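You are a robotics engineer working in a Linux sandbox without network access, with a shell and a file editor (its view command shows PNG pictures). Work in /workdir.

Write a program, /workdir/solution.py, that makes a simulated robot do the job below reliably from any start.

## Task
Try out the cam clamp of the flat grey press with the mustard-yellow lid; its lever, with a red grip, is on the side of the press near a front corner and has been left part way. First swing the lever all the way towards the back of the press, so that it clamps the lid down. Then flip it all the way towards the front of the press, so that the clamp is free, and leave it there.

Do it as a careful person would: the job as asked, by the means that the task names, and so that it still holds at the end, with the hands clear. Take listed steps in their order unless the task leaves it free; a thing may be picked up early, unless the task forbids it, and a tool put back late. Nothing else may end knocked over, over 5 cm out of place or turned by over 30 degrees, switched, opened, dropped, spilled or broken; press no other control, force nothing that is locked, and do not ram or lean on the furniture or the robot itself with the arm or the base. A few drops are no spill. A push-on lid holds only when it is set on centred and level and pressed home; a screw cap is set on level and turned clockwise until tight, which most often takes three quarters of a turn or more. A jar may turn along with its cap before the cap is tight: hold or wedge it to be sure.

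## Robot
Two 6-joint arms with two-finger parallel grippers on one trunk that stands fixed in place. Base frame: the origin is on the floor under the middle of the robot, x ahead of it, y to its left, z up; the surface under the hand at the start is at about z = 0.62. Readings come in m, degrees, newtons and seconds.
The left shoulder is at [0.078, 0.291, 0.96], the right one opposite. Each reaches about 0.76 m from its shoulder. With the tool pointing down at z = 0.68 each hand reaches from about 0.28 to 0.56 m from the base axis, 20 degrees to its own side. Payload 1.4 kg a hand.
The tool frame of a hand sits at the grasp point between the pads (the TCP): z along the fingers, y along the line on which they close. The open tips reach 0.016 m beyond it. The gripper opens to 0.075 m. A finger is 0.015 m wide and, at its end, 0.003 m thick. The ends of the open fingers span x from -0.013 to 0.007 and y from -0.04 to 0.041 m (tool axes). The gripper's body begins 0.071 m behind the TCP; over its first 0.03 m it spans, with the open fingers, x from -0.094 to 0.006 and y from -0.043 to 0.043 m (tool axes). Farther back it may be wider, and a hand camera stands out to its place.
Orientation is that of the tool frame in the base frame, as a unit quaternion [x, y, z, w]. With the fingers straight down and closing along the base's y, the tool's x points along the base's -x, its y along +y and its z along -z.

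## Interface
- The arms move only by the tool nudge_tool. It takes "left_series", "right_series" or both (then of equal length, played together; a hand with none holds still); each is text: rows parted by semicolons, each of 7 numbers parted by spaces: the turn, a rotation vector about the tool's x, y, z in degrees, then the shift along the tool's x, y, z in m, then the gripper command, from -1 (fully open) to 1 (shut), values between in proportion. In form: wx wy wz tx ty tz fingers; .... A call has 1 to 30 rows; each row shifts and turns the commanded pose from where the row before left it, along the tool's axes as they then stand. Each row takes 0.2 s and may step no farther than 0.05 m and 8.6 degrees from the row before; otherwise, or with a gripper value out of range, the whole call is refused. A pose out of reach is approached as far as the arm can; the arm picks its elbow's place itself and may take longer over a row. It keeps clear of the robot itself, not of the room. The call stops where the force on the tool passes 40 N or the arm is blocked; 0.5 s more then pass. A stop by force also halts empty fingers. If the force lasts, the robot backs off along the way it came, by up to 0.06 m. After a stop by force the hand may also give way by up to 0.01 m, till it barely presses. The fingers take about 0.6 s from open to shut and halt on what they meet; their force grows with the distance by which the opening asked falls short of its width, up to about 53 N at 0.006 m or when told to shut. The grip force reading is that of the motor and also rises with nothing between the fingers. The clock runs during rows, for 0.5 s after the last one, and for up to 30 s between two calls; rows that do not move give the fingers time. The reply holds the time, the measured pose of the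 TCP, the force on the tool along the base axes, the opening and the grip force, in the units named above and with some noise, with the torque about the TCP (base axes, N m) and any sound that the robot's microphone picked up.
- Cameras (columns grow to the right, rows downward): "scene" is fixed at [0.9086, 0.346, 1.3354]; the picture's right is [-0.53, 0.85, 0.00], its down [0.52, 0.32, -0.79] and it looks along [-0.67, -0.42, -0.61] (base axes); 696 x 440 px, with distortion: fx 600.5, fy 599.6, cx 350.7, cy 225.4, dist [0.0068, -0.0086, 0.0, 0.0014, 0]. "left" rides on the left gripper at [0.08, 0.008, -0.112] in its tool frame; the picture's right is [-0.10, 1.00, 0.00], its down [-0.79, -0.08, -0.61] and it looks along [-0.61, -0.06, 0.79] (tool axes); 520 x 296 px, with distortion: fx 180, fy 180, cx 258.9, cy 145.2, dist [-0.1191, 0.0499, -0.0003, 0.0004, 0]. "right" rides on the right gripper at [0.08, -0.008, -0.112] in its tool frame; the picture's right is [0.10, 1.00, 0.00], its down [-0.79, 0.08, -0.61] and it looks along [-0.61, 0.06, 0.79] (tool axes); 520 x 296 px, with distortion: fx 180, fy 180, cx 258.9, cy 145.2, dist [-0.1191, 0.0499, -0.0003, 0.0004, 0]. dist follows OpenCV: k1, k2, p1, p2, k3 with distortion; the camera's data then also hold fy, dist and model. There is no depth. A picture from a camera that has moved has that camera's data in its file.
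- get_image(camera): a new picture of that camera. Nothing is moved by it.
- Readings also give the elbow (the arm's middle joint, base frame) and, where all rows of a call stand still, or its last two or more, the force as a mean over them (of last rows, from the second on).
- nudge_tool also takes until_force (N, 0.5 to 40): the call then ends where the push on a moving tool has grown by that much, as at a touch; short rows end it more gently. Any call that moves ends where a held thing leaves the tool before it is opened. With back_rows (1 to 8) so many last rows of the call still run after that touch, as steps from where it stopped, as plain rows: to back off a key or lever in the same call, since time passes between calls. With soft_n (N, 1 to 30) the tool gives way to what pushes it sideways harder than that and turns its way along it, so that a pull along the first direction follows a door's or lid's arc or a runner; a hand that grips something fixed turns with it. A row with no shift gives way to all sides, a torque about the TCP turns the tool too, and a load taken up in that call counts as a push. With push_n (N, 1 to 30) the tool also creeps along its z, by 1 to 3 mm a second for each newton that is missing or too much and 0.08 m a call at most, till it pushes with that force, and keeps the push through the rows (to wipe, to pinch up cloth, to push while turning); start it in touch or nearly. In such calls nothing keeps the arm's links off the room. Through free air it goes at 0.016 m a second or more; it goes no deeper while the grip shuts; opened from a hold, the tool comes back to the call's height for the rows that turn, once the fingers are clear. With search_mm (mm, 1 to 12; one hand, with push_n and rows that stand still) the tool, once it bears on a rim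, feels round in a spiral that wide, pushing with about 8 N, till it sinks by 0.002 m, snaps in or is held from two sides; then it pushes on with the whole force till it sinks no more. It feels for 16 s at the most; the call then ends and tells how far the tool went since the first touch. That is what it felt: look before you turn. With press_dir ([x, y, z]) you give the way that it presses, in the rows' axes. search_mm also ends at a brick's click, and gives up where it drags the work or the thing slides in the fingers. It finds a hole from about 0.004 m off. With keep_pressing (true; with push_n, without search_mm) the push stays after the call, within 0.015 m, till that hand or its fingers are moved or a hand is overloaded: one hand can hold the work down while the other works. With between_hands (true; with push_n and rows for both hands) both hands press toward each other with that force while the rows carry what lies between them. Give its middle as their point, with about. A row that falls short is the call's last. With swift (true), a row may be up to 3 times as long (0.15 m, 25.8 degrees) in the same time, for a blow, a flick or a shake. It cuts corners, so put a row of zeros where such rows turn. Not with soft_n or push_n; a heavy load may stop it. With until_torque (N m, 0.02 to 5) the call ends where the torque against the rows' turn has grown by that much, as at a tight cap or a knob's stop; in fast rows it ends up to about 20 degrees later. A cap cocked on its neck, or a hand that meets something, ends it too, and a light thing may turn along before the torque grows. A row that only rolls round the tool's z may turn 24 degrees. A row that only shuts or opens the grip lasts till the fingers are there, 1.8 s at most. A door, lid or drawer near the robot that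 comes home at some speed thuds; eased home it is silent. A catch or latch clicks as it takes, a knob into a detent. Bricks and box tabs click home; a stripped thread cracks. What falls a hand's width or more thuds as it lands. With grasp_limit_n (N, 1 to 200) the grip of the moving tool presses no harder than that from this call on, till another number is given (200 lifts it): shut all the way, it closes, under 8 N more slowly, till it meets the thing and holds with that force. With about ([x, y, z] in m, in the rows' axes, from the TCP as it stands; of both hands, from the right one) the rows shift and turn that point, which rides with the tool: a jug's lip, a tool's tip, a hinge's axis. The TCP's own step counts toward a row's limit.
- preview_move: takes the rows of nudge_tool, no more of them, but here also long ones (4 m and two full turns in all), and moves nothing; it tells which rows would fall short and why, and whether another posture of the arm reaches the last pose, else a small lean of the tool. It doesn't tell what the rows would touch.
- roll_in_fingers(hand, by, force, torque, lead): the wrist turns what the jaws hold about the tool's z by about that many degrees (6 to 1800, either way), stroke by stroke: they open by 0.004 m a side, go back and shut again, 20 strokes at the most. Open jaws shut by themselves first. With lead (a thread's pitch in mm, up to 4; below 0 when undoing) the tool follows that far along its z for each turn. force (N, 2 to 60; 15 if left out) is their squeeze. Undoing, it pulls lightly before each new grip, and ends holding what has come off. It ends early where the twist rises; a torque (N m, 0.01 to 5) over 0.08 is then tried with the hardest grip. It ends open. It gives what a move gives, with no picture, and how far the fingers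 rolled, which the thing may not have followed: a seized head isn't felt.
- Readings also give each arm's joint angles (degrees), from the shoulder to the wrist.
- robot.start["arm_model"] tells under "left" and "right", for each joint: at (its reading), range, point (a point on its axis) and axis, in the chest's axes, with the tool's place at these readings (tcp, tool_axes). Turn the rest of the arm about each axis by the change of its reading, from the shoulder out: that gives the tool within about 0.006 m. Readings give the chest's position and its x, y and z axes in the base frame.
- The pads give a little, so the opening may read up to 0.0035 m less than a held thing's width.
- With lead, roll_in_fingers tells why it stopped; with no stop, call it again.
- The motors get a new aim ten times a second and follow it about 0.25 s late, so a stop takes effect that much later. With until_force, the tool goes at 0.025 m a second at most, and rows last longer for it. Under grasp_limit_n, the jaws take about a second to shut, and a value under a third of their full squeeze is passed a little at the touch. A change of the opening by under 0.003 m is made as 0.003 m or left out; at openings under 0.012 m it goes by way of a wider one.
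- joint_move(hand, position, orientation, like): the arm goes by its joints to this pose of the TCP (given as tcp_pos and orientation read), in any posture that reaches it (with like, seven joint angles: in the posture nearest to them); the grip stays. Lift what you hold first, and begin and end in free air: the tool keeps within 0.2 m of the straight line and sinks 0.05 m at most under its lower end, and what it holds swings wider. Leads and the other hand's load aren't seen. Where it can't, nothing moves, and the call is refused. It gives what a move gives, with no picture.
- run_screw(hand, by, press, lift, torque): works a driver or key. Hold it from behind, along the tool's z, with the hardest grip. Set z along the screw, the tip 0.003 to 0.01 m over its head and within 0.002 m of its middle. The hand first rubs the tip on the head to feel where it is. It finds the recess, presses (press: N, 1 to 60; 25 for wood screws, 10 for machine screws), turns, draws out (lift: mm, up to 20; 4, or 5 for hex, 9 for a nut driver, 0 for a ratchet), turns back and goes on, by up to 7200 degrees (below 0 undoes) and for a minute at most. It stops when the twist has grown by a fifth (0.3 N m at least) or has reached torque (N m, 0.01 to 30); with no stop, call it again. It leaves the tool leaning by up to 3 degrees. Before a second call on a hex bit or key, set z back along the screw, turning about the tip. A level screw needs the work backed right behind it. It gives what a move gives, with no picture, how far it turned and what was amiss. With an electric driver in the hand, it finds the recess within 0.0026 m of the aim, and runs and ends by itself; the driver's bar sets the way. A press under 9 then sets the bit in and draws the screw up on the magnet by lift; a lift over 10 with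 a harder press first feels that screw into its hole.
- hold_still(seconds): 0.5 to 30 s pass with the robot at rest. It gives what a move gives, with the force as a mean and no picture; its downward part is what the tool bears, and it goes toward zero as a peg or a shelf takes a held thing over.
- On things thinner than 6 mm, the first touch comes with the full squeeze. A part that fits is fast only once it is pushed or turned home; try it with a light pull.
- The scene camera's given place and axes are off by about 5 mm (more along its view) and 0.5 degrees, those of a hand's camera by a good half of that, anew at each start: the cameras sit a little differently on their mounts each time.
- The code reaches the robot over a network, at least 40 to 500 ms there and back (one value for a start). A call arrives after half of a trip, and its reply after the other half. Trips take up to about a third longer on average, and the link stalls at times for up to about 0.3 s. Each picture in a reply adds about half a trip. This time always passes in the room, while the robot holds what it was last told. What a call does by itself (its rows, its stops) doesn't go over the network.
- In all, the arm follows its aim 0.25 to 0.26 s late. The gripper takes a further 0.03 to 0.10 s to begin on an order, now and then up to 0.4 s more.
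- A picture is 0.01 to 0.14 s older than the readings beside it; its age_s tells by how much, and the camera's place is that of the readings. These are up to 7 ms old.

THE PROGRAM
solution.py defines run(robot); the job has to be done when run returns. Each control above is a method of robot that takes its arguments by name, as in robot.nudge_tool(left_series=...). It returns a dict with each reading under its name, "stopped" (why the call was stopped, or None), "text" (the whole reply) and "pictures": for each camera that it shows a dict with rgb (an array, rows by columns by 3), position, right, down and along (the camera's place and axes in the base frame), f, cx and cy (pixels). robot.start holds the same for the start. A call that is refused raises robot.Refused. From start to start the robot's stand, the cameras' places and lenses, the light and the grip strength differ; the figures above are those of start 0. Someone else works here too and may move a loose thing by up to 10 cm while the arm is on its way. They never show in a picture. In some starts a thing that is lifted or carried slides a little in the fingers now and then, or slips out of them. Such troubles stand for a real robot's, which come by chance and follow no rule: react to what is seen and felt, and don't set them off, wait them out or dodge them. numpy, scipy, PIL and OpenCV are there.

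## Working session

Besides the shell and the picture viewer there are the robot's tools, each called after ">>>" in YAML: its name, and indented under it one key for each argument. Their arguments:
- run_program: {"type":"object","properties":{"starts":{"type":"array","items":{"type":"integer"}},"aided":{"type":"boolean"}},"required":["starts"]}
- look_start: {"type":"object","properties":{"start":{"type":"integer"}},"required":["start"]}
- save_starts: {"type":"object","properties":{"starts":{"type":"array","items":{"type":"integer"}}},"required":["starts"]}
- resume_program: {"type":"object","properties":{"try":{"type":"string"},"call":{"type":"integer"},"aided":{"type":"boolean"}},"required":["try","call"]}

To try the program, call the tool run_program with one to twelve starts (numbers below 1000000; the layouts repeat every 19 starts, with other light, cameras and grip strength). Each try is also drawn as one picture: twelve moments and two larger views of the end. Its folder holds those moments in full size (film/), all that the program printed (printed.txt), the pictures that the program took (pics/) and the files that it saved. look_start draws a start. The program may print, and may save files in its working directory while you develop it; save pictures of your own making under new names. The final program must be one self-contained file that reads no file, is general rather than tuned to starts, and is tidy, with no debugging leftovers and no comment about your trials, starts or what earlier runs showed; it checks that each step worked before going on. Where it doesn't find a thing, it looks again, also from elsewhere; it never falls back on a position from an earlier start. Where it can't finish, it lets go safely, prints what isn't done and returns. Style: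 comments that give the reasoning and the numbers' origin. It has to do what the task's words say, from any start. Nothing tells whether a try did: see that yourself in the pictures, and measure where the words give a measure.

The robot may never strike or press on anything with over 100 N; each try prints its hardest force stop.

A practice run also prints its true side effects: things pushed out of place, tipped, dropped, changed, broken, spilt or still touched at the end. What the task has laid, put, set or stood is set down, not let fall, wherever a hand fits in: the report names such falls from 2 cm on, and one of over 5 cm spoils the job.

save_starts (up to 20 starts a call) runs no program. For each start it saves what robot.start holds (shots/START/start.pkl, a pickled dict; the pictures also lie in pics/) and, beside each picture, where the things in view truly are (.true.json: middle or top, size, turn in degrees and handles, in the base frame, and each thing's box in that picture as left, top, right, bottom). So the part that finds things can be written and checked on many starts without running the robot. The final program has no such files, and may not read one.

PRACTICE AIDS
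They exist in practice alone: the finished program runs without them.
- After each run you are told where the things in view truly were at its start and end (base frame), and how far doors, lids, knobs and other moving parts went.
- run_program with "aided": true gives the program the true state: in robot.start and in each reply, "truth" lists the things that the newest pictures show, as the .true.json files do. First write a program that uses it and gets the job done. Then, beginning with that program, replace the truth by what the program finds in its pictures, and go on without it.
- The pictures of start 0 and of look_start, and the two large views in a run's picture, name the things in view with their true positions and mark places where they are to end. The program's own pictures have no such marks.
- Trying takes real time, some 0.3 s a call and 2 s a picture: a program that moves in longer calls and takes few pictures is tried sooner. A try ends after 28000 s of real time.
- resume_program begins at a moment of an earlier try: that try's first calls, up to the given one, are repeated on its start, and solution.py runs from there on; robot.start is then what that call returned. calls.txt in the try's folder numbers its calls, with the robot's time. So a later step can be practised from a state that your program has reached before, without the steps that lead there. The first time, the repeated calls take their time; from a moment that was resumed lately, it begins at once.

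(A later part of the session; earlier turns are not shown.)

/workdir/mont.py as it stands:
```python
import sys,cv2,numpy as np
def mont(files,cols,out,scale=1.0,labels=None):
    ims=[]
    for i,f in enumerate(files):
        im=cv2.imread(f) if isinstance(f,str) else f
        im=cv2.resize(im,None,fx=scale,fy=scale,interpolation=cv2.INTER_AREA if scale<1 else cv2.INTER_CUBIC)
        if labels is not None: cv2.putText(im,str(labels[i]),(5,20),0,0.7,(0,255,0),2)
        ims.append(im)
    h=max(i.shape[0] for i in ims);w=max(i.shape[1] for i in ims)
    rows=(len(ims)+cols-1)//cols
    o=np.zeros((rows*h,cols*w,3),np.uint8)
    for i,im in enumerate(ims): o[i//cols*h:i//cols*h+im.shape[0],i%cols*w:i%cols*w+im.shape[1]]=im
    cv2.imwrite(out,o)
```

View /workdir/start0/pics/000_scene.png

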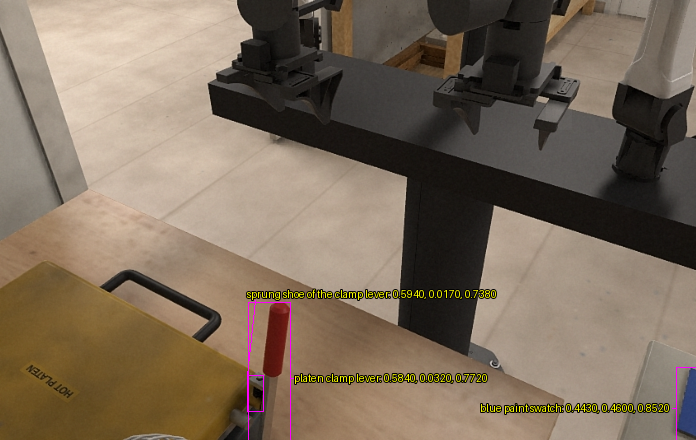

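```bash
cd /workdir && ls runs runs/005_start0 runs/005_start0/pics runs/003_start0/pics && cat runs/005_start0/printed.txt | cut -c1-230 | head -60 && python -c "
from mont import *
import glob
f=sorted(glob.glob('runs/003_start0/pics/*left.png'))[:4]+sorted(glob.glob('runs/005_start2/pics/*right.png'))[:4]
print(f)
mont(f,3,'v/a.png',1.0)
mont(['shots/%d/pics/000_scene.png'%i for i in range(19,39)],5,'v/b.png',0.45,list(range(19,39)))
"; cat shots/0/pics/000_scene.true.json | head -c 2500
```

```text
runs:
002_start1
003_start0
003_start2
004_start0
004_start1
004_start2
005_start0
005_start1
005_start2

runs/003_start0/pics:
000_left.json
000_left.png
000_right.json
000_right.png
000_scene.json
000_scene.png
003_scene.json
003_scene.png
004_left.json
004_left.png
007_scene.json
007_scene.png
008_left.json
008_left.png
021_scene.json
021_scene.png
022_left.json
022_left.png
034_scene.json
034_scene.png
035_left.json
035_left.png
039_scene.json
039_scene.png
040_left.json
040_left.png

runs/005_start0:
calls.txt
film
film.png
log.pkl
pics
printed.txt
solution.py

runs/005_start0/pics:
000_left.json
000_left.png
000_right.json
000_right.png
000_scene.json
000_scene.png
005_left.json
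005_left.png
026_left.json
026_left.png
051_left.json
051_left.png
pre       t 3.8 p [0.4628 0.031  0.8657] off [-2.  2. -4.] rot [-0.3  0.  -0.1] F [ 2.  -1.8  1.2] |F| 2.9 T [0.05, 0.07, -0.08] w 0.075  th 36.7 ang 17.2 
at        t 6.2 p [0.5627 0.0326 0.8534] off [ 2.  0. -6.] rot [-0.6 -0.5  0. ] F [-5.1  5.   4.7] |F| 8.5 T [-0.11, -0.12, 0.03] w 0.075  th 16.1 ang 17.2 
shut      t 8.3 p [0.5632 0.0341 0.8531] off [ 1. -1. -6.] rot [ 0.2 -0.6  0.3] F [-4.   1.8  3.8] |F| 5.8 T [0.17, 0.11, 0.3] w 0.0217  th 16.0 ang 17.2 
arc       t 9.8 p [0.5965 0.0342 0.8602] off [ 6. -1. -4.] rot [ 1.6 -0.2  1.4] F [-8.3  2.4  4.5] |F| 9.7 T [0.23, 0.17, 0.39] w 0.0215  th 6.5 ang 8.1 
f 16      t 12.4 p [0.6043 0.0369 0.8638] off [24. 15. 61.] rot [ 1.  -0.6 -0.6] F [-4.  -4.  -4.6] |F| 7.3 T [0.6, 0.21, 0.37] w 0.0217  th 4.3 ang 6.4 
f 16      t 13.9 p [0.6062 0.0374 0.8639] off [28. 20. 60.] rot [ 1.4 -0.5 -1.2] F [-10.7  -1.2  -2.9] |F| 11.1 T [0.46, 0.03, 0.35] w 0.0215  th 3.8 ang 6.0 
f 18      t 15.4 p [0.6076 0.0379 0.8642] off [32. 24. 66.] rot [ 1.5 -0.3 -1.3] F [-14.6   0.4  -1.6] |F| 14.7 T [0.48, -0.02, 0.3] w 0.0215  th 3.4 ang 5.7 
f 20      t 16.8 p [0.6089 0.0382 0.8643] off [35. 27. 73.] rot [ 1.5 -0.1 -1.4] F [-15.7   0.   -3.1] |F| 16.0 T [0.51, -0.01, 0.28] w 0.0215  th 3.0 ang 5.5 
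f 22      t 18.3 p [0.6106 0.0385 0.8649] off [37. 31. 79.] rot [ 1.4 -0.  -1.5] F [-16.   -1.2  -3.1] |F| 16.3 T [0.56, -0.01, 0.25] w 0.0215  th 2.6 ang 5.1 
f 24      t 19.8 p [0.6127 0.0389 0.8651] off [39. 34. 85.] rot [ 1.7  0.  -1.7] F [-18.5  -0.5  -2.6] |F| 18.7 T [0.57, 0.1, 0.26] w 0.0215  th 2.0 ang 4.6 
f 26      t 21.3 p [0.6152 0.0393 0.8655] off [41. 39. 90.] rot [ 1.6 -0.1 -2.1] F [-20.2  -0.8  -2. ] |F| 20.3 T [0.59, 0.07, 0.24] w 0.0215  th 1.3 ang 4.0 
f 28      t 22.8 p [0.6184 0.0396 0.8658] off [43. 43. 94.] rot [ 1.7  0.1 -2. ] F [-23.1   0.4  -1. ] |F| 23.1 T [0.59, 0.06, 0.23] w 0.0213  th 0.4 ang 3.2 
f 30      t 24.3 p [0.6227 0.0399 0.8662] off [43. 47. 97.] rot [ 1.7  0.3 -2.3] F [-21.7  -1.2  -1.2] |F| 21.7 T [0.65, 0.2, 0.23] w 0.0213  th -0.7 ang 2.1 
f 30      t 25.8 p [0.6276 0.04   0.8662] off [42. 49. 91.] rot [ 1.6  0.3 -2.5] F [-20.7  -1.1  -1.2] |F| 20.8 T [0.69, 0.12, 0.27] w 0.0213  th -2.1 ang 0.8 
f 30      t 27.2 p [0.6343 0.0401 0.8659] off [39. 50. 84.] rot [ 1.6  0.3 -3.2] F [-18.1  -2.6  -1.4] |F| 18.4 T [0.72, 0.18, 0.31] w 0.0213  th -3.9 ang -1.0 
f 30      t 28.7 p [0.6387 0.0401 0.8651] off [40. 52. 74.] rot [ 1.7  0.1 -2.8] F [-25.4   1.7   1.4] |F| 25.5 T [0.44, 0.01, -0.05] w 0.0213  th -5.1 ang -2.1 
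f 30      t 30.2 p [0.64   0.0403 0.8646] off [42. 52. 66.] rot [ 1.9  0.4 -2.5] F [-28.8   2.6   3.6] |F| 29.2 T [0.35, -0.08, -0.21] w 0.0213  th -5.5 ang -2.4 
f 32      t 31.6 p [0.6481 0.0403 0.8647] off [37. 56. 68.] rot [ 1.6 -0.2 -2.4] F [-21.1  -2.    1.2] |F| 21.3 T [0.61, -0.02, 0.06] w 0.021  th -7.6 ang -4.0 click
f 0       t 34.8 p [0.6452 0.0351 0.8627] off [3. 5. 2.] rot [ 2.1  0.5 -2.6] F [-6.5  3.8  1.1] |F| 7.6 T [0.24, -0.29, -0.44] w 0.021  th -6.9 ang -4.0 
f -20     t 37.2 p [0.641  0.0287 0.8624] off [-30. -24. -35.] rot [ 2.3  0.8 -2.7] F [14.6  1.8 -1.2] |F| 14.7 T [0.31, -0.11, -0.43] w 0.021  th -5.8 ang -3.9 
f -20     t 38.7 p [0.6404 0.028  0.8623] off [-37. -29. -39.] rot [ 2.4  0.6 -1.9] F [15.8  3.   0. ] |F| 16.1 T [0.37, -0.07, -0.33] w 0.0208  th -5.6 ang -3.9 
f -22     t 40.1 p [0.6399 0.0277 0.8623] off [-41. -31. -43.] rot [ 2.5  0.6 -1.8] F [20.6  1.4  0. ] |F| 20.6 T [0.42, 0.07, -0.37] w 0.0208  th -5.5 ang -3.9 
f -24     t 41.6 p [0.6393 0.0275 0.8624] off [-45. -33. -48.] rot [ 2.5  0.6 -1.8] F [21.5  2.8 -0.4] |F| 21.6 T [0.41, 0.0, -0.32] w 0.0208  th -5.3 ang -3.9 
f -26     t 43.1 p [0.6389 0.0271 0.8624] off [-49. -35. -52.] rot [ 2.5  0.7 -1.6] F [25.9  0.7 -1.8] |F| 26.0 T [0.51, 0.02, -0.32] w 0.021  th -5.2 ang -3.9 
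f -28     t 44.5 p [0.6387 0.0267 0.8622] off [-54. -37. -56.] rot [ 2.5  0.8 -1.6] F [26.2  1.9 -0.7] |F| 26.3 T [0.47, 0.05, -0.25] w 0.021  th -5.2 ang -3.8 
f -30     t 46.0 p [0.6384 0.0263 0.8621] off [-58. -39. -60.] rot [ 2.5  0.8 -1.6] F [27.9  2.1 -0.5] |F| 28.0 T [0.46, 0.02, -0.26] w 0.021  th -5.1 ang -3.8 
f -32     t 47.5 p [0.6378 0.0259 0.8621] off [-62. -41. -64.] rot [ 2.5  0.8 -1.6] F [29.1  2.  -1.4] |F| 29.2 T [0.4, -0.04, -0.29] w 0.021  th -4.9 ang -3.8 
f -34     t 49.0 p [0.6371 0.0252 0.862 ] off [-67. -42. -69.] rot [ 2.6  0.7 -1.4] F [30.3  2.1 -0.7] |F| 30.4 T [0.36, -0.04, -0.24] w 0.021  th -4.7 ang -3.6 
f -36     t 50.5 p [0.6272 0.0251 0.8616] off [-63. -44. -73.] rot [3.4 0.5 1. ] F [28.5  2.2 -0.1] |F| 28.5 T [0.1, 0.01, -0.4] w 0.021  th -2.0 ang -0.9 
f -36     t 52.6 p [0.6059 0.0313 0.8621] off [0. 0. 0.] rot [3.6 0.6 5.8] F [5.3 7.2 7. ] |F| 11.4 T [0.01, -0.03, 0.09] w 0.021 STOP th 3.9 ang 5.8 
f 0       t 54.3 p [0.6064 0.0337 0.8617] off [-0. -2.  0.] rot [2.3 0.3 1.4] F [ 3.6 -4.2 -0.7] |F| 5.6 T [0.41, 0.07, 0.41] w 0.021  th 3.8 ang 6.4 
arc       t 57.0 p [0.4957 0.0314 0.8147] off [-0.  2. -1.] rot [ 2.2  1.2 -1.6] F [ 2.1 -0.2  2.1] |F| 3.0 T [0.36, -0.06, 0.0] w 0.0208  th 37.9 ang 39.9 
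f -10     t 59.6 p [0.4926 0.0306 0.8112] off [-34.  15. -59.] rot [ 2.5  1.5 -2.1] F [10.  -0.9  7.5] |F| 12.5 T [0.32, 0.09, 0.03] w 0.0208  th 39.2 ang 40.0 
f -14     t 61.5 p [0.4911 0.0303 0.8088] off [-53.  24. -84.] rot [ 2.4  1.2 -2.3] F [14.6 -1.9  9.4] |F| 17.4 T [0.43, 0.08, 0.07] w 0.0208  th 40.0 ang 40.0 
f -18     t 63.4 p [0.4902 0.03   0.8078] off [ -72.   36. -107.] rot [ 2.4  1.2 -2.4] F [17.6 -0.1 12.5] |F| 21.5 T [0.43, 0.08, -0.12] w 0.0208  th 40.3 ang 40.0 
f 0       t 67.0 p [0.4949 0.0309 0.8143] off [-5. -1. -7.] rot [ 1.2 -0.2 -1.7] F [3.1 1.3 0.3] |F| 3.3 T [0.31, -0.14, -0.18] w 0.0208  th 38.1 ang 40.0 
open      t 69.2 p [0.4909 0.0279 0.8131] off [-1.  2. -5.] rot [ 0.2  0.  -1.6] F [1.  0.  1.9] |F| 2.2 T [0.03, -0.02, -0.06] w 0.0747  th 39.2 ang 40.0 
out       t 71.0 p [0.431  0.0294 0.842 ] off [-0.  1.  4.] rot [ 0.6  0.6 -1.7] F [ 3.2 -1.1 -4.3] |F| 5.5 T [-0.02, -0.01, -0.03] w 0.0747  th 45.3 ang 40.0 
['runs/003_start0/pics/000_left.png', 'runs/003_start0/pics/004_left.png', 'runs/003_start0/pics/008_left.png', 'runs/003_start0/pics/022_left.png', 'runs/005_start2/pics/000_right.png', 'runs/005_start2/pics/005_right.png', 'runs/005_start2/pics/022_right.png', 'runs/005_start2/pics/038_right.png']
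{"time_s": 0.0, "things": [{"name": "platen clamp lever", "centre": [0.584, 0.032, 0.772], "handles": [[0.565, 0.033, 0.832]], "moves": "turns", "axis": [0.0, -1.0, 0.0], "pivot": [0.62, 0.033, 0.655], "now": 17.2, "shut_open": [-4.0, 40.0], "box": [248, 302, 290, 453]}, {"name": "blue paint swatch", "centre": [0.443, 0.46, 0.852], "size": [0.08, 0.08, 0.004], "yaw": -90.0, "tilt": 0, "foot_top_z": [0.85, 0.854], "box": [676, 367, 711, 446]}, {"name": "sprung shoe of the clamp lever", "centre": [0.594, 0.017, 0.738], "moves": "slides", "axis": [-0.3, 0.0, 0.96], "now": -0.0, "shut_open": [0.0, 0.004], "box": [247, 375, 263, 411]}, {"name": "dry mounting press power switch", "centre": [0.554, -0.035, 0.656], "handles": [[0.552, -0.035, 0.644]], "moves": "turns", "axis": [0.0, -1.0, 0.0], "pivot": [0.556, -0.035, 0.656], "now": -7.0, "shut_open": [-7.0, 7.0]}, {"name": "light box dimmer dial", "centre": [0.516, 0.52, 0.895], "handles": [[0.511, 0.52, 0.895]], "moves": "turns", "axis": [1.0, 0.0, 0.0], "pivot": [0.528, 0.52, 0.895], "now": 0.0, "shut_open": [0.0, 120.0]}]}
```

View /workdir/v/a.png

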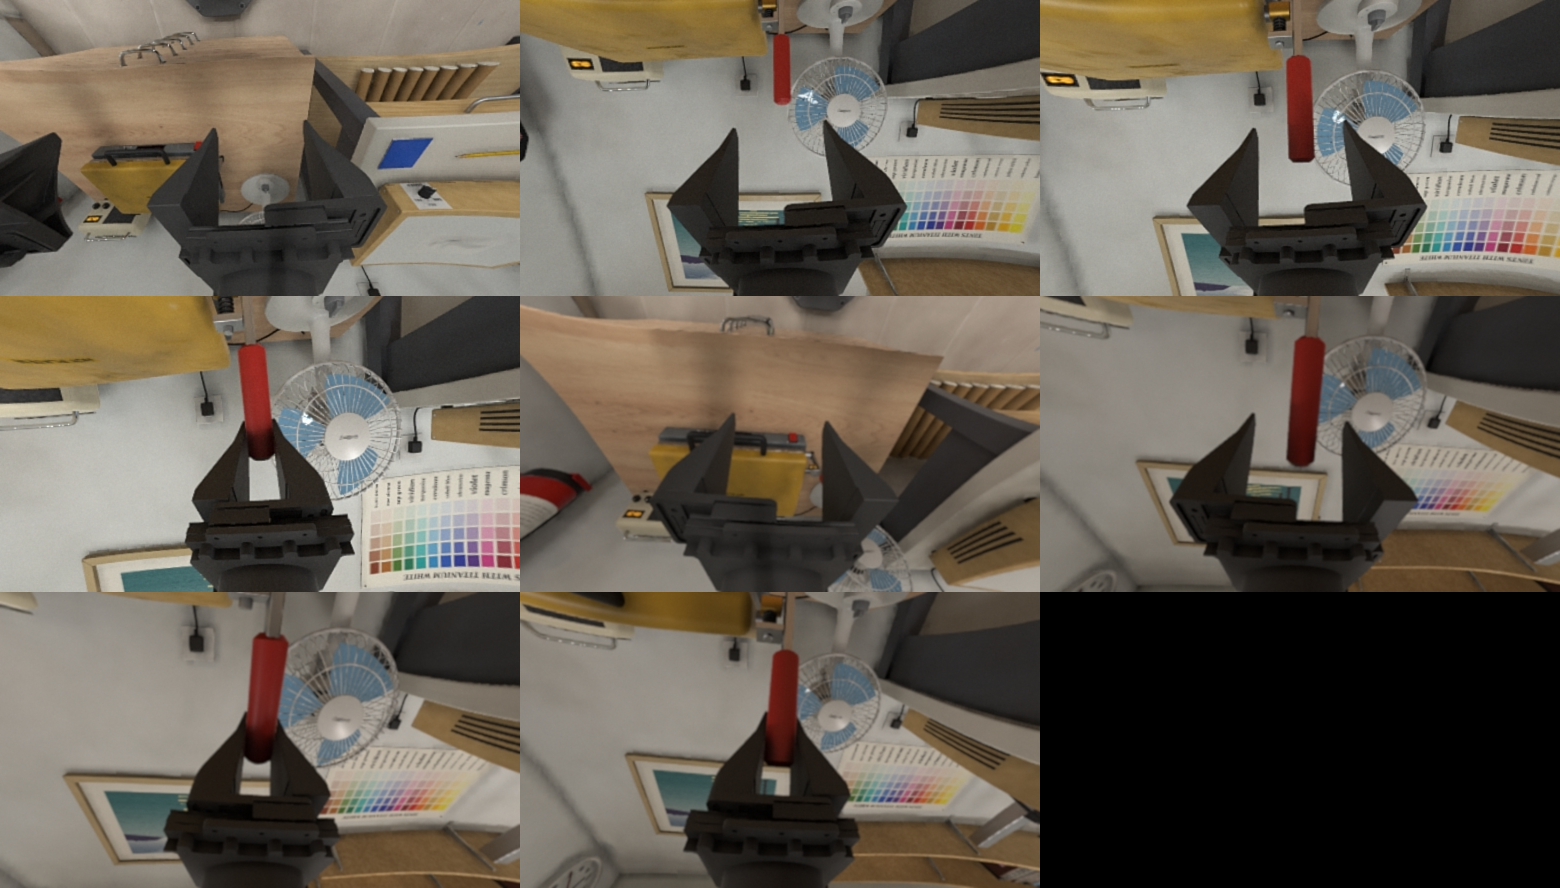

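View /workdir/v/b.png

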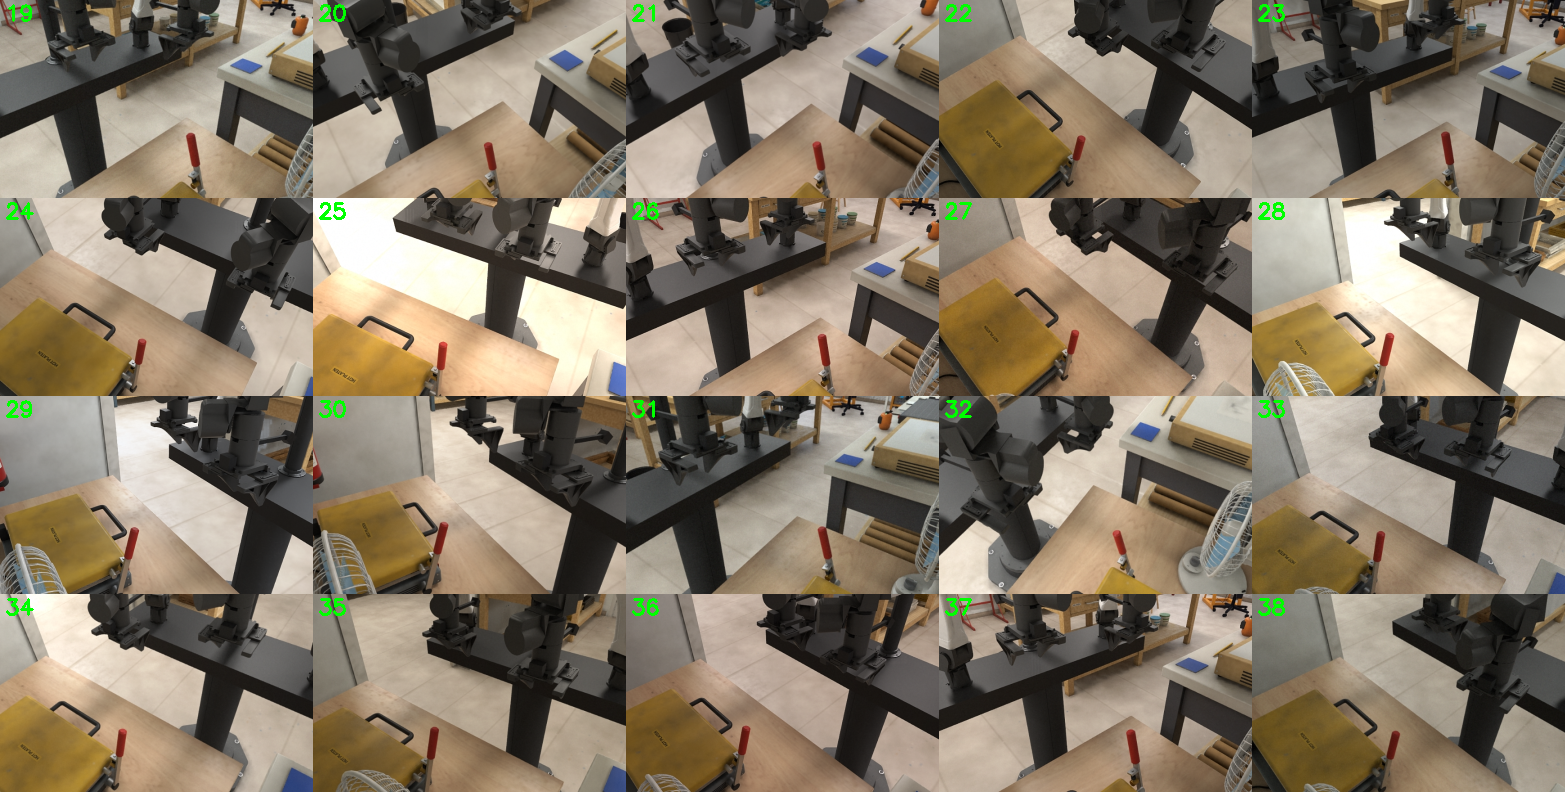

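```bash
cd /workdir && grep -rl "leant" runs | head; python - <<'E'
import pickle,glob
import numpy as np
np.set_printoptions(precision=3,suppress=True,linewidth=170)
for f in glob.glob('runs/*/log.pkl'):
    for k,e in enumerate(pickle.load(open(f,'rb'))):
        r=e['r'] if 'r' in e else e
        if isinstance(r,dict) and ('leant' in r.get('text','') or r.get('stopped')): print(f,k,r['stopped'],'|',r['text'][:420].replace('\n',' / '));print()
P=np.array([[*d['left_tcp_pos'],*d['right_tcp_pos'],*d['left_orientation'],*d['chest position']] for d in [pickle.load(open(f'shots/{i}/start.pkl','rb')) for i in range(59)]])
print(P.min(0),P.max(0),sep='\n')
d=pickle.load(open('shots/0/start.pkl','rb'));print(d.keys());print(d['arm_model']['left']);print({k:v for k,v in d['pictures']['left'].items() if k!='rgb'})
E
```

```text
runs/005_start1/log.pkl
runs/005_start1/log.pkl 50 None | clock: 99.1 / left_tcp_pos: [0.3, 0.3009, 0.9989] / left_orientation: [0.0, 1.0, 0.003, 0.002] / left_ft_force: [1.2, -1.1, -0.3] / left_torque: [0.02, 0.01, 0.05] / left_grip_width: 0.0751 / left_gripper_force: 0.0 / left_joint angles: [0.0, 2.5, 0.0, 97.8, 79.6, 90.4, 0.1] / left_elbow: [0.0919, 0.3, 1.224] / right_tcp_pos: [0.3982, -0.0768, 0.6738] / right_orientation: [-0.099, 0.841, -0.064, 0.528] / right_ft_force: [8.3, 4.4, 7.6] / ri

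runs/005_start1/log.pkl 51 None | clock: 99.9 / left_tcp_pos: [0.3, 0.3009, 0.9989] / left_orientation: [0.0, 1.0, 0.003, 0.002] / left_ft_force: [0.6, 0.3, -0.2] / left_torque: [0.02, -0.01, 0.01] / left_grip_width: 0.0751 / left_gripper_force: 0.0 / left_joint angles: [0.0, 2.5, 0.0, 97.8, 79.6, 90.4, 0.1] / left_elbow: [0.0919, 0.3, 1.224] / right_tcp_pos: [0.3982, -0.0769, 0.6737] / right_orientation: [-0.099, 0.841, -0.064, 0.528] / right_ft_force: [7.9, 4.0, 7.8] / ri

runs/005_start1/log.pkl 52 None | clock: 102.2 / left_tcp_pos: [0.3, 0.3009, 0.999] / left_orientation: [0.0, 1.0, 0.003, 0.002] / left_ft_force: [0.7, 0.3, 0.4] / left_mean force: [0.65, -0.2, -0.1] / left_torque: [0.02, -0.04, -0.03] / left_grip_width: 0.0751 / left_gripper_force: 0.0 / left_joint angles: [0.0, 2.5, 0.0, 97.8, 79.6, 90.4, 0.1] / left_elbow: [0.0912, 0.2999, 1.2241] / right_tcp_pos: [0.3979, -0.0768, 0.6734] / right_orientation: [-0.097, 0.841, -0.063, 0

runs/005_start1/log.pkl 53 None | clock: 103.2 / left_tcp_pos: [0.3, 0.3009, 0.999] / left_orientation: [0.0, 1.0, 0.003, 0.002] / left_ft_force: [1.3, -0.7, -0.1] / left_torque: [0.06, -0.01, 0.0] / left_grip_width: 0.0751 / left_gripper_force: 0.0 / left_joint angles: [0.0, 2.5, 0.0, 97.8, 79.6, 90.4, 0.1] / left_elbow: [0.0912, 0.2999, 1.2241] / right_tcp_pos: [0.3979, -0.0768, 0.6734] / right_orientation: [-0.097, 0.841, -0.063, 0.528] / right_ft_force: [7.7, 3.4, 8.0

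runs/004_start2/log.pkl 34 stopped in row 3 (right hand): the arm was blocked; the commanded pose is now the measured one | clock: 50.7 / left_tcp_pos: [0.2663, 0.0554, 0.9842] / left_orientation: [0.003, 1.0, -0.004, -0.001] / left_ft_force: [-0.9, 0.2, 0.5] / left_mean force: [0.06, 0.3, -0.08] / left_torque: [0.01, 0.02, -0.03] / left_grip_width: 0.0751 / left_gripper_force: 0.0 / left_joint angles: [44.2, 17.1, 0.0, 84.0, 78.8, 89.6, 43.9] / left_elbow: [0.1299, 0.232, 1.2122] / right_tcp_pos: [0.6337, -0.0615, 0.8643] / right_orientation: [0.051, 0.784, -

runs/004_start2/log.pkl 35 stopped in row 6 (right hand): the force on the tool passed its limit at 40 N (the readings are from after the stop); the commanded pose is now the measured one | clock: 52.5 / left_tcp_pos: [0.2664, 0.0552, 0.9842] / left_orientation: [0.003, 1.0, -0.004, -0.001] / left_ft_force: [0.4, 0.0, 0.2] / left_torque: [0.03, 0.0, -0.01] / left_grip_width: 0.0751 / left_gripper_force: 0.0 / left_joint angles: [44.2, 17.1, 0.0, 84.0, 78.8, 89.6, 43.9] / left_elbow: [0.1299, 0.232, 1.2122] / right_tcp_pos: [0.6304, -0.0624, 0.8649] / right_orientation: [-0.008, 0.776, 0.015, 0.631] / right_ft_force: [-9.8, -

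runs/004_start0/log.pkl 39 stopped in row 3 (left hand): the arm was blocked; the commanded pose is now the measured one | clock: 56.7 / left_tcp_pos: [0.6422, 0.0314, 0.8653] / left_orientation: [-0.029, 0.787, 0.065, 0.613] / left_ft_force: [-1.1, 5.6, -0.1] / left_mean force: [20.73, 16.55, 3.94] / left_torque: [0.21, -0.15, 0.29] / left_grip_width: 0.0205 / left_gripper_force: 53.0 / left_joint angles: [34.1, 56.4, 0.0, 79.7, -27.6, 130.7, 8.3] / left_elbow: [0.2591, 0.1659, 1.1061] / right_tcp_pos: [0.3089, -0.1199, 0.9566] / right_orientation: [-0.003, 

runs/004_start0/log.pkl 40 stopped in row 7 (left hand): the force on the tool passed its limit at 41 N (the readings are from after the stop); the commanded pose is now the measured one | clock: 58.8 / left_tcp_pos: [0.644, 0.0314, 0.8662] / left_orientation: [0.026, 0.775, -0.016, 0.631] / left_ft_force: [-1.1, 2.1, -1.0] / left_torque: [0.26, -0.16, -0.24] / left_grip_width: 0.021 / left_gripper_force: 53.1 / left_joint angles: [31.1, 53.7, 0.0, 88.3, -38.7, 117.2, 5.7] / left_elbow: [0.2591, 0.1799, 1.1161] / right_tcp_pos: [0.3089, -0.1197, 0.9567] / right_orientation: [-0.003, 1.0, -0.002, -0.005] / right_ft_force: [0

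runs/005_start2/log.pkl 13 stopped in row 4 (right hand): the arm was blocked; the commanded pose is now the measured one | clock: 27.9 / left_tcp_pos: [0.2991, 0.3009, 0.9978] / left_orientation: [0.001, 1.0, 0.002, -0.003] / left_ft_force: [0.7, -0.7, -0.8] / left_mean force: [-0.48, -0.62, -1.19] / left_torque: [-0.02, 0.01, 0.01] / left_grip_width: 0.0751 / left_gripper_force: 0.1 / left_joint angles: [-0.1, 2.7, 0.0, 97.9, 79.7, 90.2, -0.1] / left_elbow: [0.0919, 0.3001, 1.2238] / right_tcp_pos: [0.6284, -0.0661, 0.8599] / right_orientation: [-0.017, 0.75

runs/005_start2/log.pkl 23 stopped in row 7 (right hand): the arm was blocked; the commanded pose is now the measured one | clock: 49.3 / left_tcp_pos: [0.299, 0.3009, 0.9978] / left_orientation: [0.001, 1.0, 0.001, -0.003] / left_ft_force: [-0.3, 0.1, -0.7] / left_mean force: [0.0, -0.05, -0.18] / left_torque: [0.02, -0.02, 0.01] / left_grip_width: 0.0751 / left_gripper_force: 0.1 / left_joint angles: [-0.1, 2.7, 0.0, 97.9, 79.7, 90.1, -0.1] / left_elbow: [0.0919, 0.3001, 1.2238] / right_tcp_pos: [0.4979, -0.063, 0.8135] / right_orientation: [-0.006, 0.749, 0

runs/005_start0/log.pkl 28 stopped in row 5 (left hand): the arm was blocked; the commanded pose is now the measured one | clock: 52.6 / left_tcp_pos: [0.6059, 0.0313, 0.8621] / left_orientation: [-0.018, 0.757, 0.057, 0.651] / left_ft_force: [0.7, -0.3, 1.0] / left_mean force: [5.31, 7.15, 7.05] / left_torque: [0.01, -0.03, 0.09] / left_grip_width: 0.021 / left_gripper_force: 52.7 / left_joint angles: [36.6, 52.8, 0.0, 94.8, -46.1, 132.5, 4.2] / left_elbow: [0.2451, 0.1629, 1.1201] / right_tcp_pos: [0.3003, -0.3001, 0.9971] / right_orientation: [-0.001, 1.0,

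[ 0.25   0.053  0.956  0.254 -0.239  0.956 -0.002  1.    -0.007 -0.007 -0.    -0.     0.96 ]
[ 0.356  0.201  1.023  0.371 -0.066  1.026  0.003  1.     0.007  0.006  0.     0.     0.96 ]
dict_keys(['stopped', 'text', 'clock', 'left_tcp_pos', 'left_orientation', 'left_ft_force', 'left_torque', 'left_grip_width', 'left_gripper_force', 'left_joint angles', 'left_elbow', 'right_tcp_pos', 'right_orientation', 'right_ft_force', 'right_torque', 'right_grip_width', 'right_gripper_force', 'right_joint angles', 'right_elbow', 'chest position', 'chest axes', 'pictures', 'arm_model'])
{'at': [25.59, 5.93, 0.0, 95.4, 78.59, 90.27, 25.37], 'range': [[-148.0, 173.0], [-88.0, 118.0], [0.0, 0.0], [2.0, 175.0], [-88.0, 88.0], [2.0, 178.0], [-118.0, 118.0]], 'point': [[0.06, 0.3, -0.0409], [0.078, 0.2913, 0.0], [0.078, 0.2913, 0.0], [0.1026, 0.2795, 0.2626], [0.3299, 0.1707, 0.2733], [0.3657, 0.1536, 0.1993], [0.3301, 0.1708, 0.164]], 'axis': [[0.0, 0.0, -1.0], [0.432, 0.9019, 0.0], [0.0, 0.0, 0.0], [0.432, 0.9019, 0.0], [0.432, 0.9019, 0.0], [0.9019, -0.432, 0.0013], [-0.0033, -0.0037, 1.0]], 'slides': [False, False, False, False, False, False, False], 'tcp': [0.2866, 0.1715, 0.0328], 'tool_axes': [[-1.0, 0.0038, -0.0032], [0.0038, 1.0, 0.0037], [0.0033, 0.0037, -1.0]]}
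{'position': array([0.206, 0.179, 1.104]), 'right': array([0.103, 0.995, 0.004]), 'down': array([ 0.784, -0.083,  0.615]), 'along': array([ 0.612, -0.06 , -0.789]), 'f': 180.0, 'cx': 258.9, 'cy': 145.2, 'fy': 180.0, 'dist': array([-0.119,  0.05 , -0.   ,  0.   ,  0.   ]), 'model': 'radial', 'age_s': 0.089}
```

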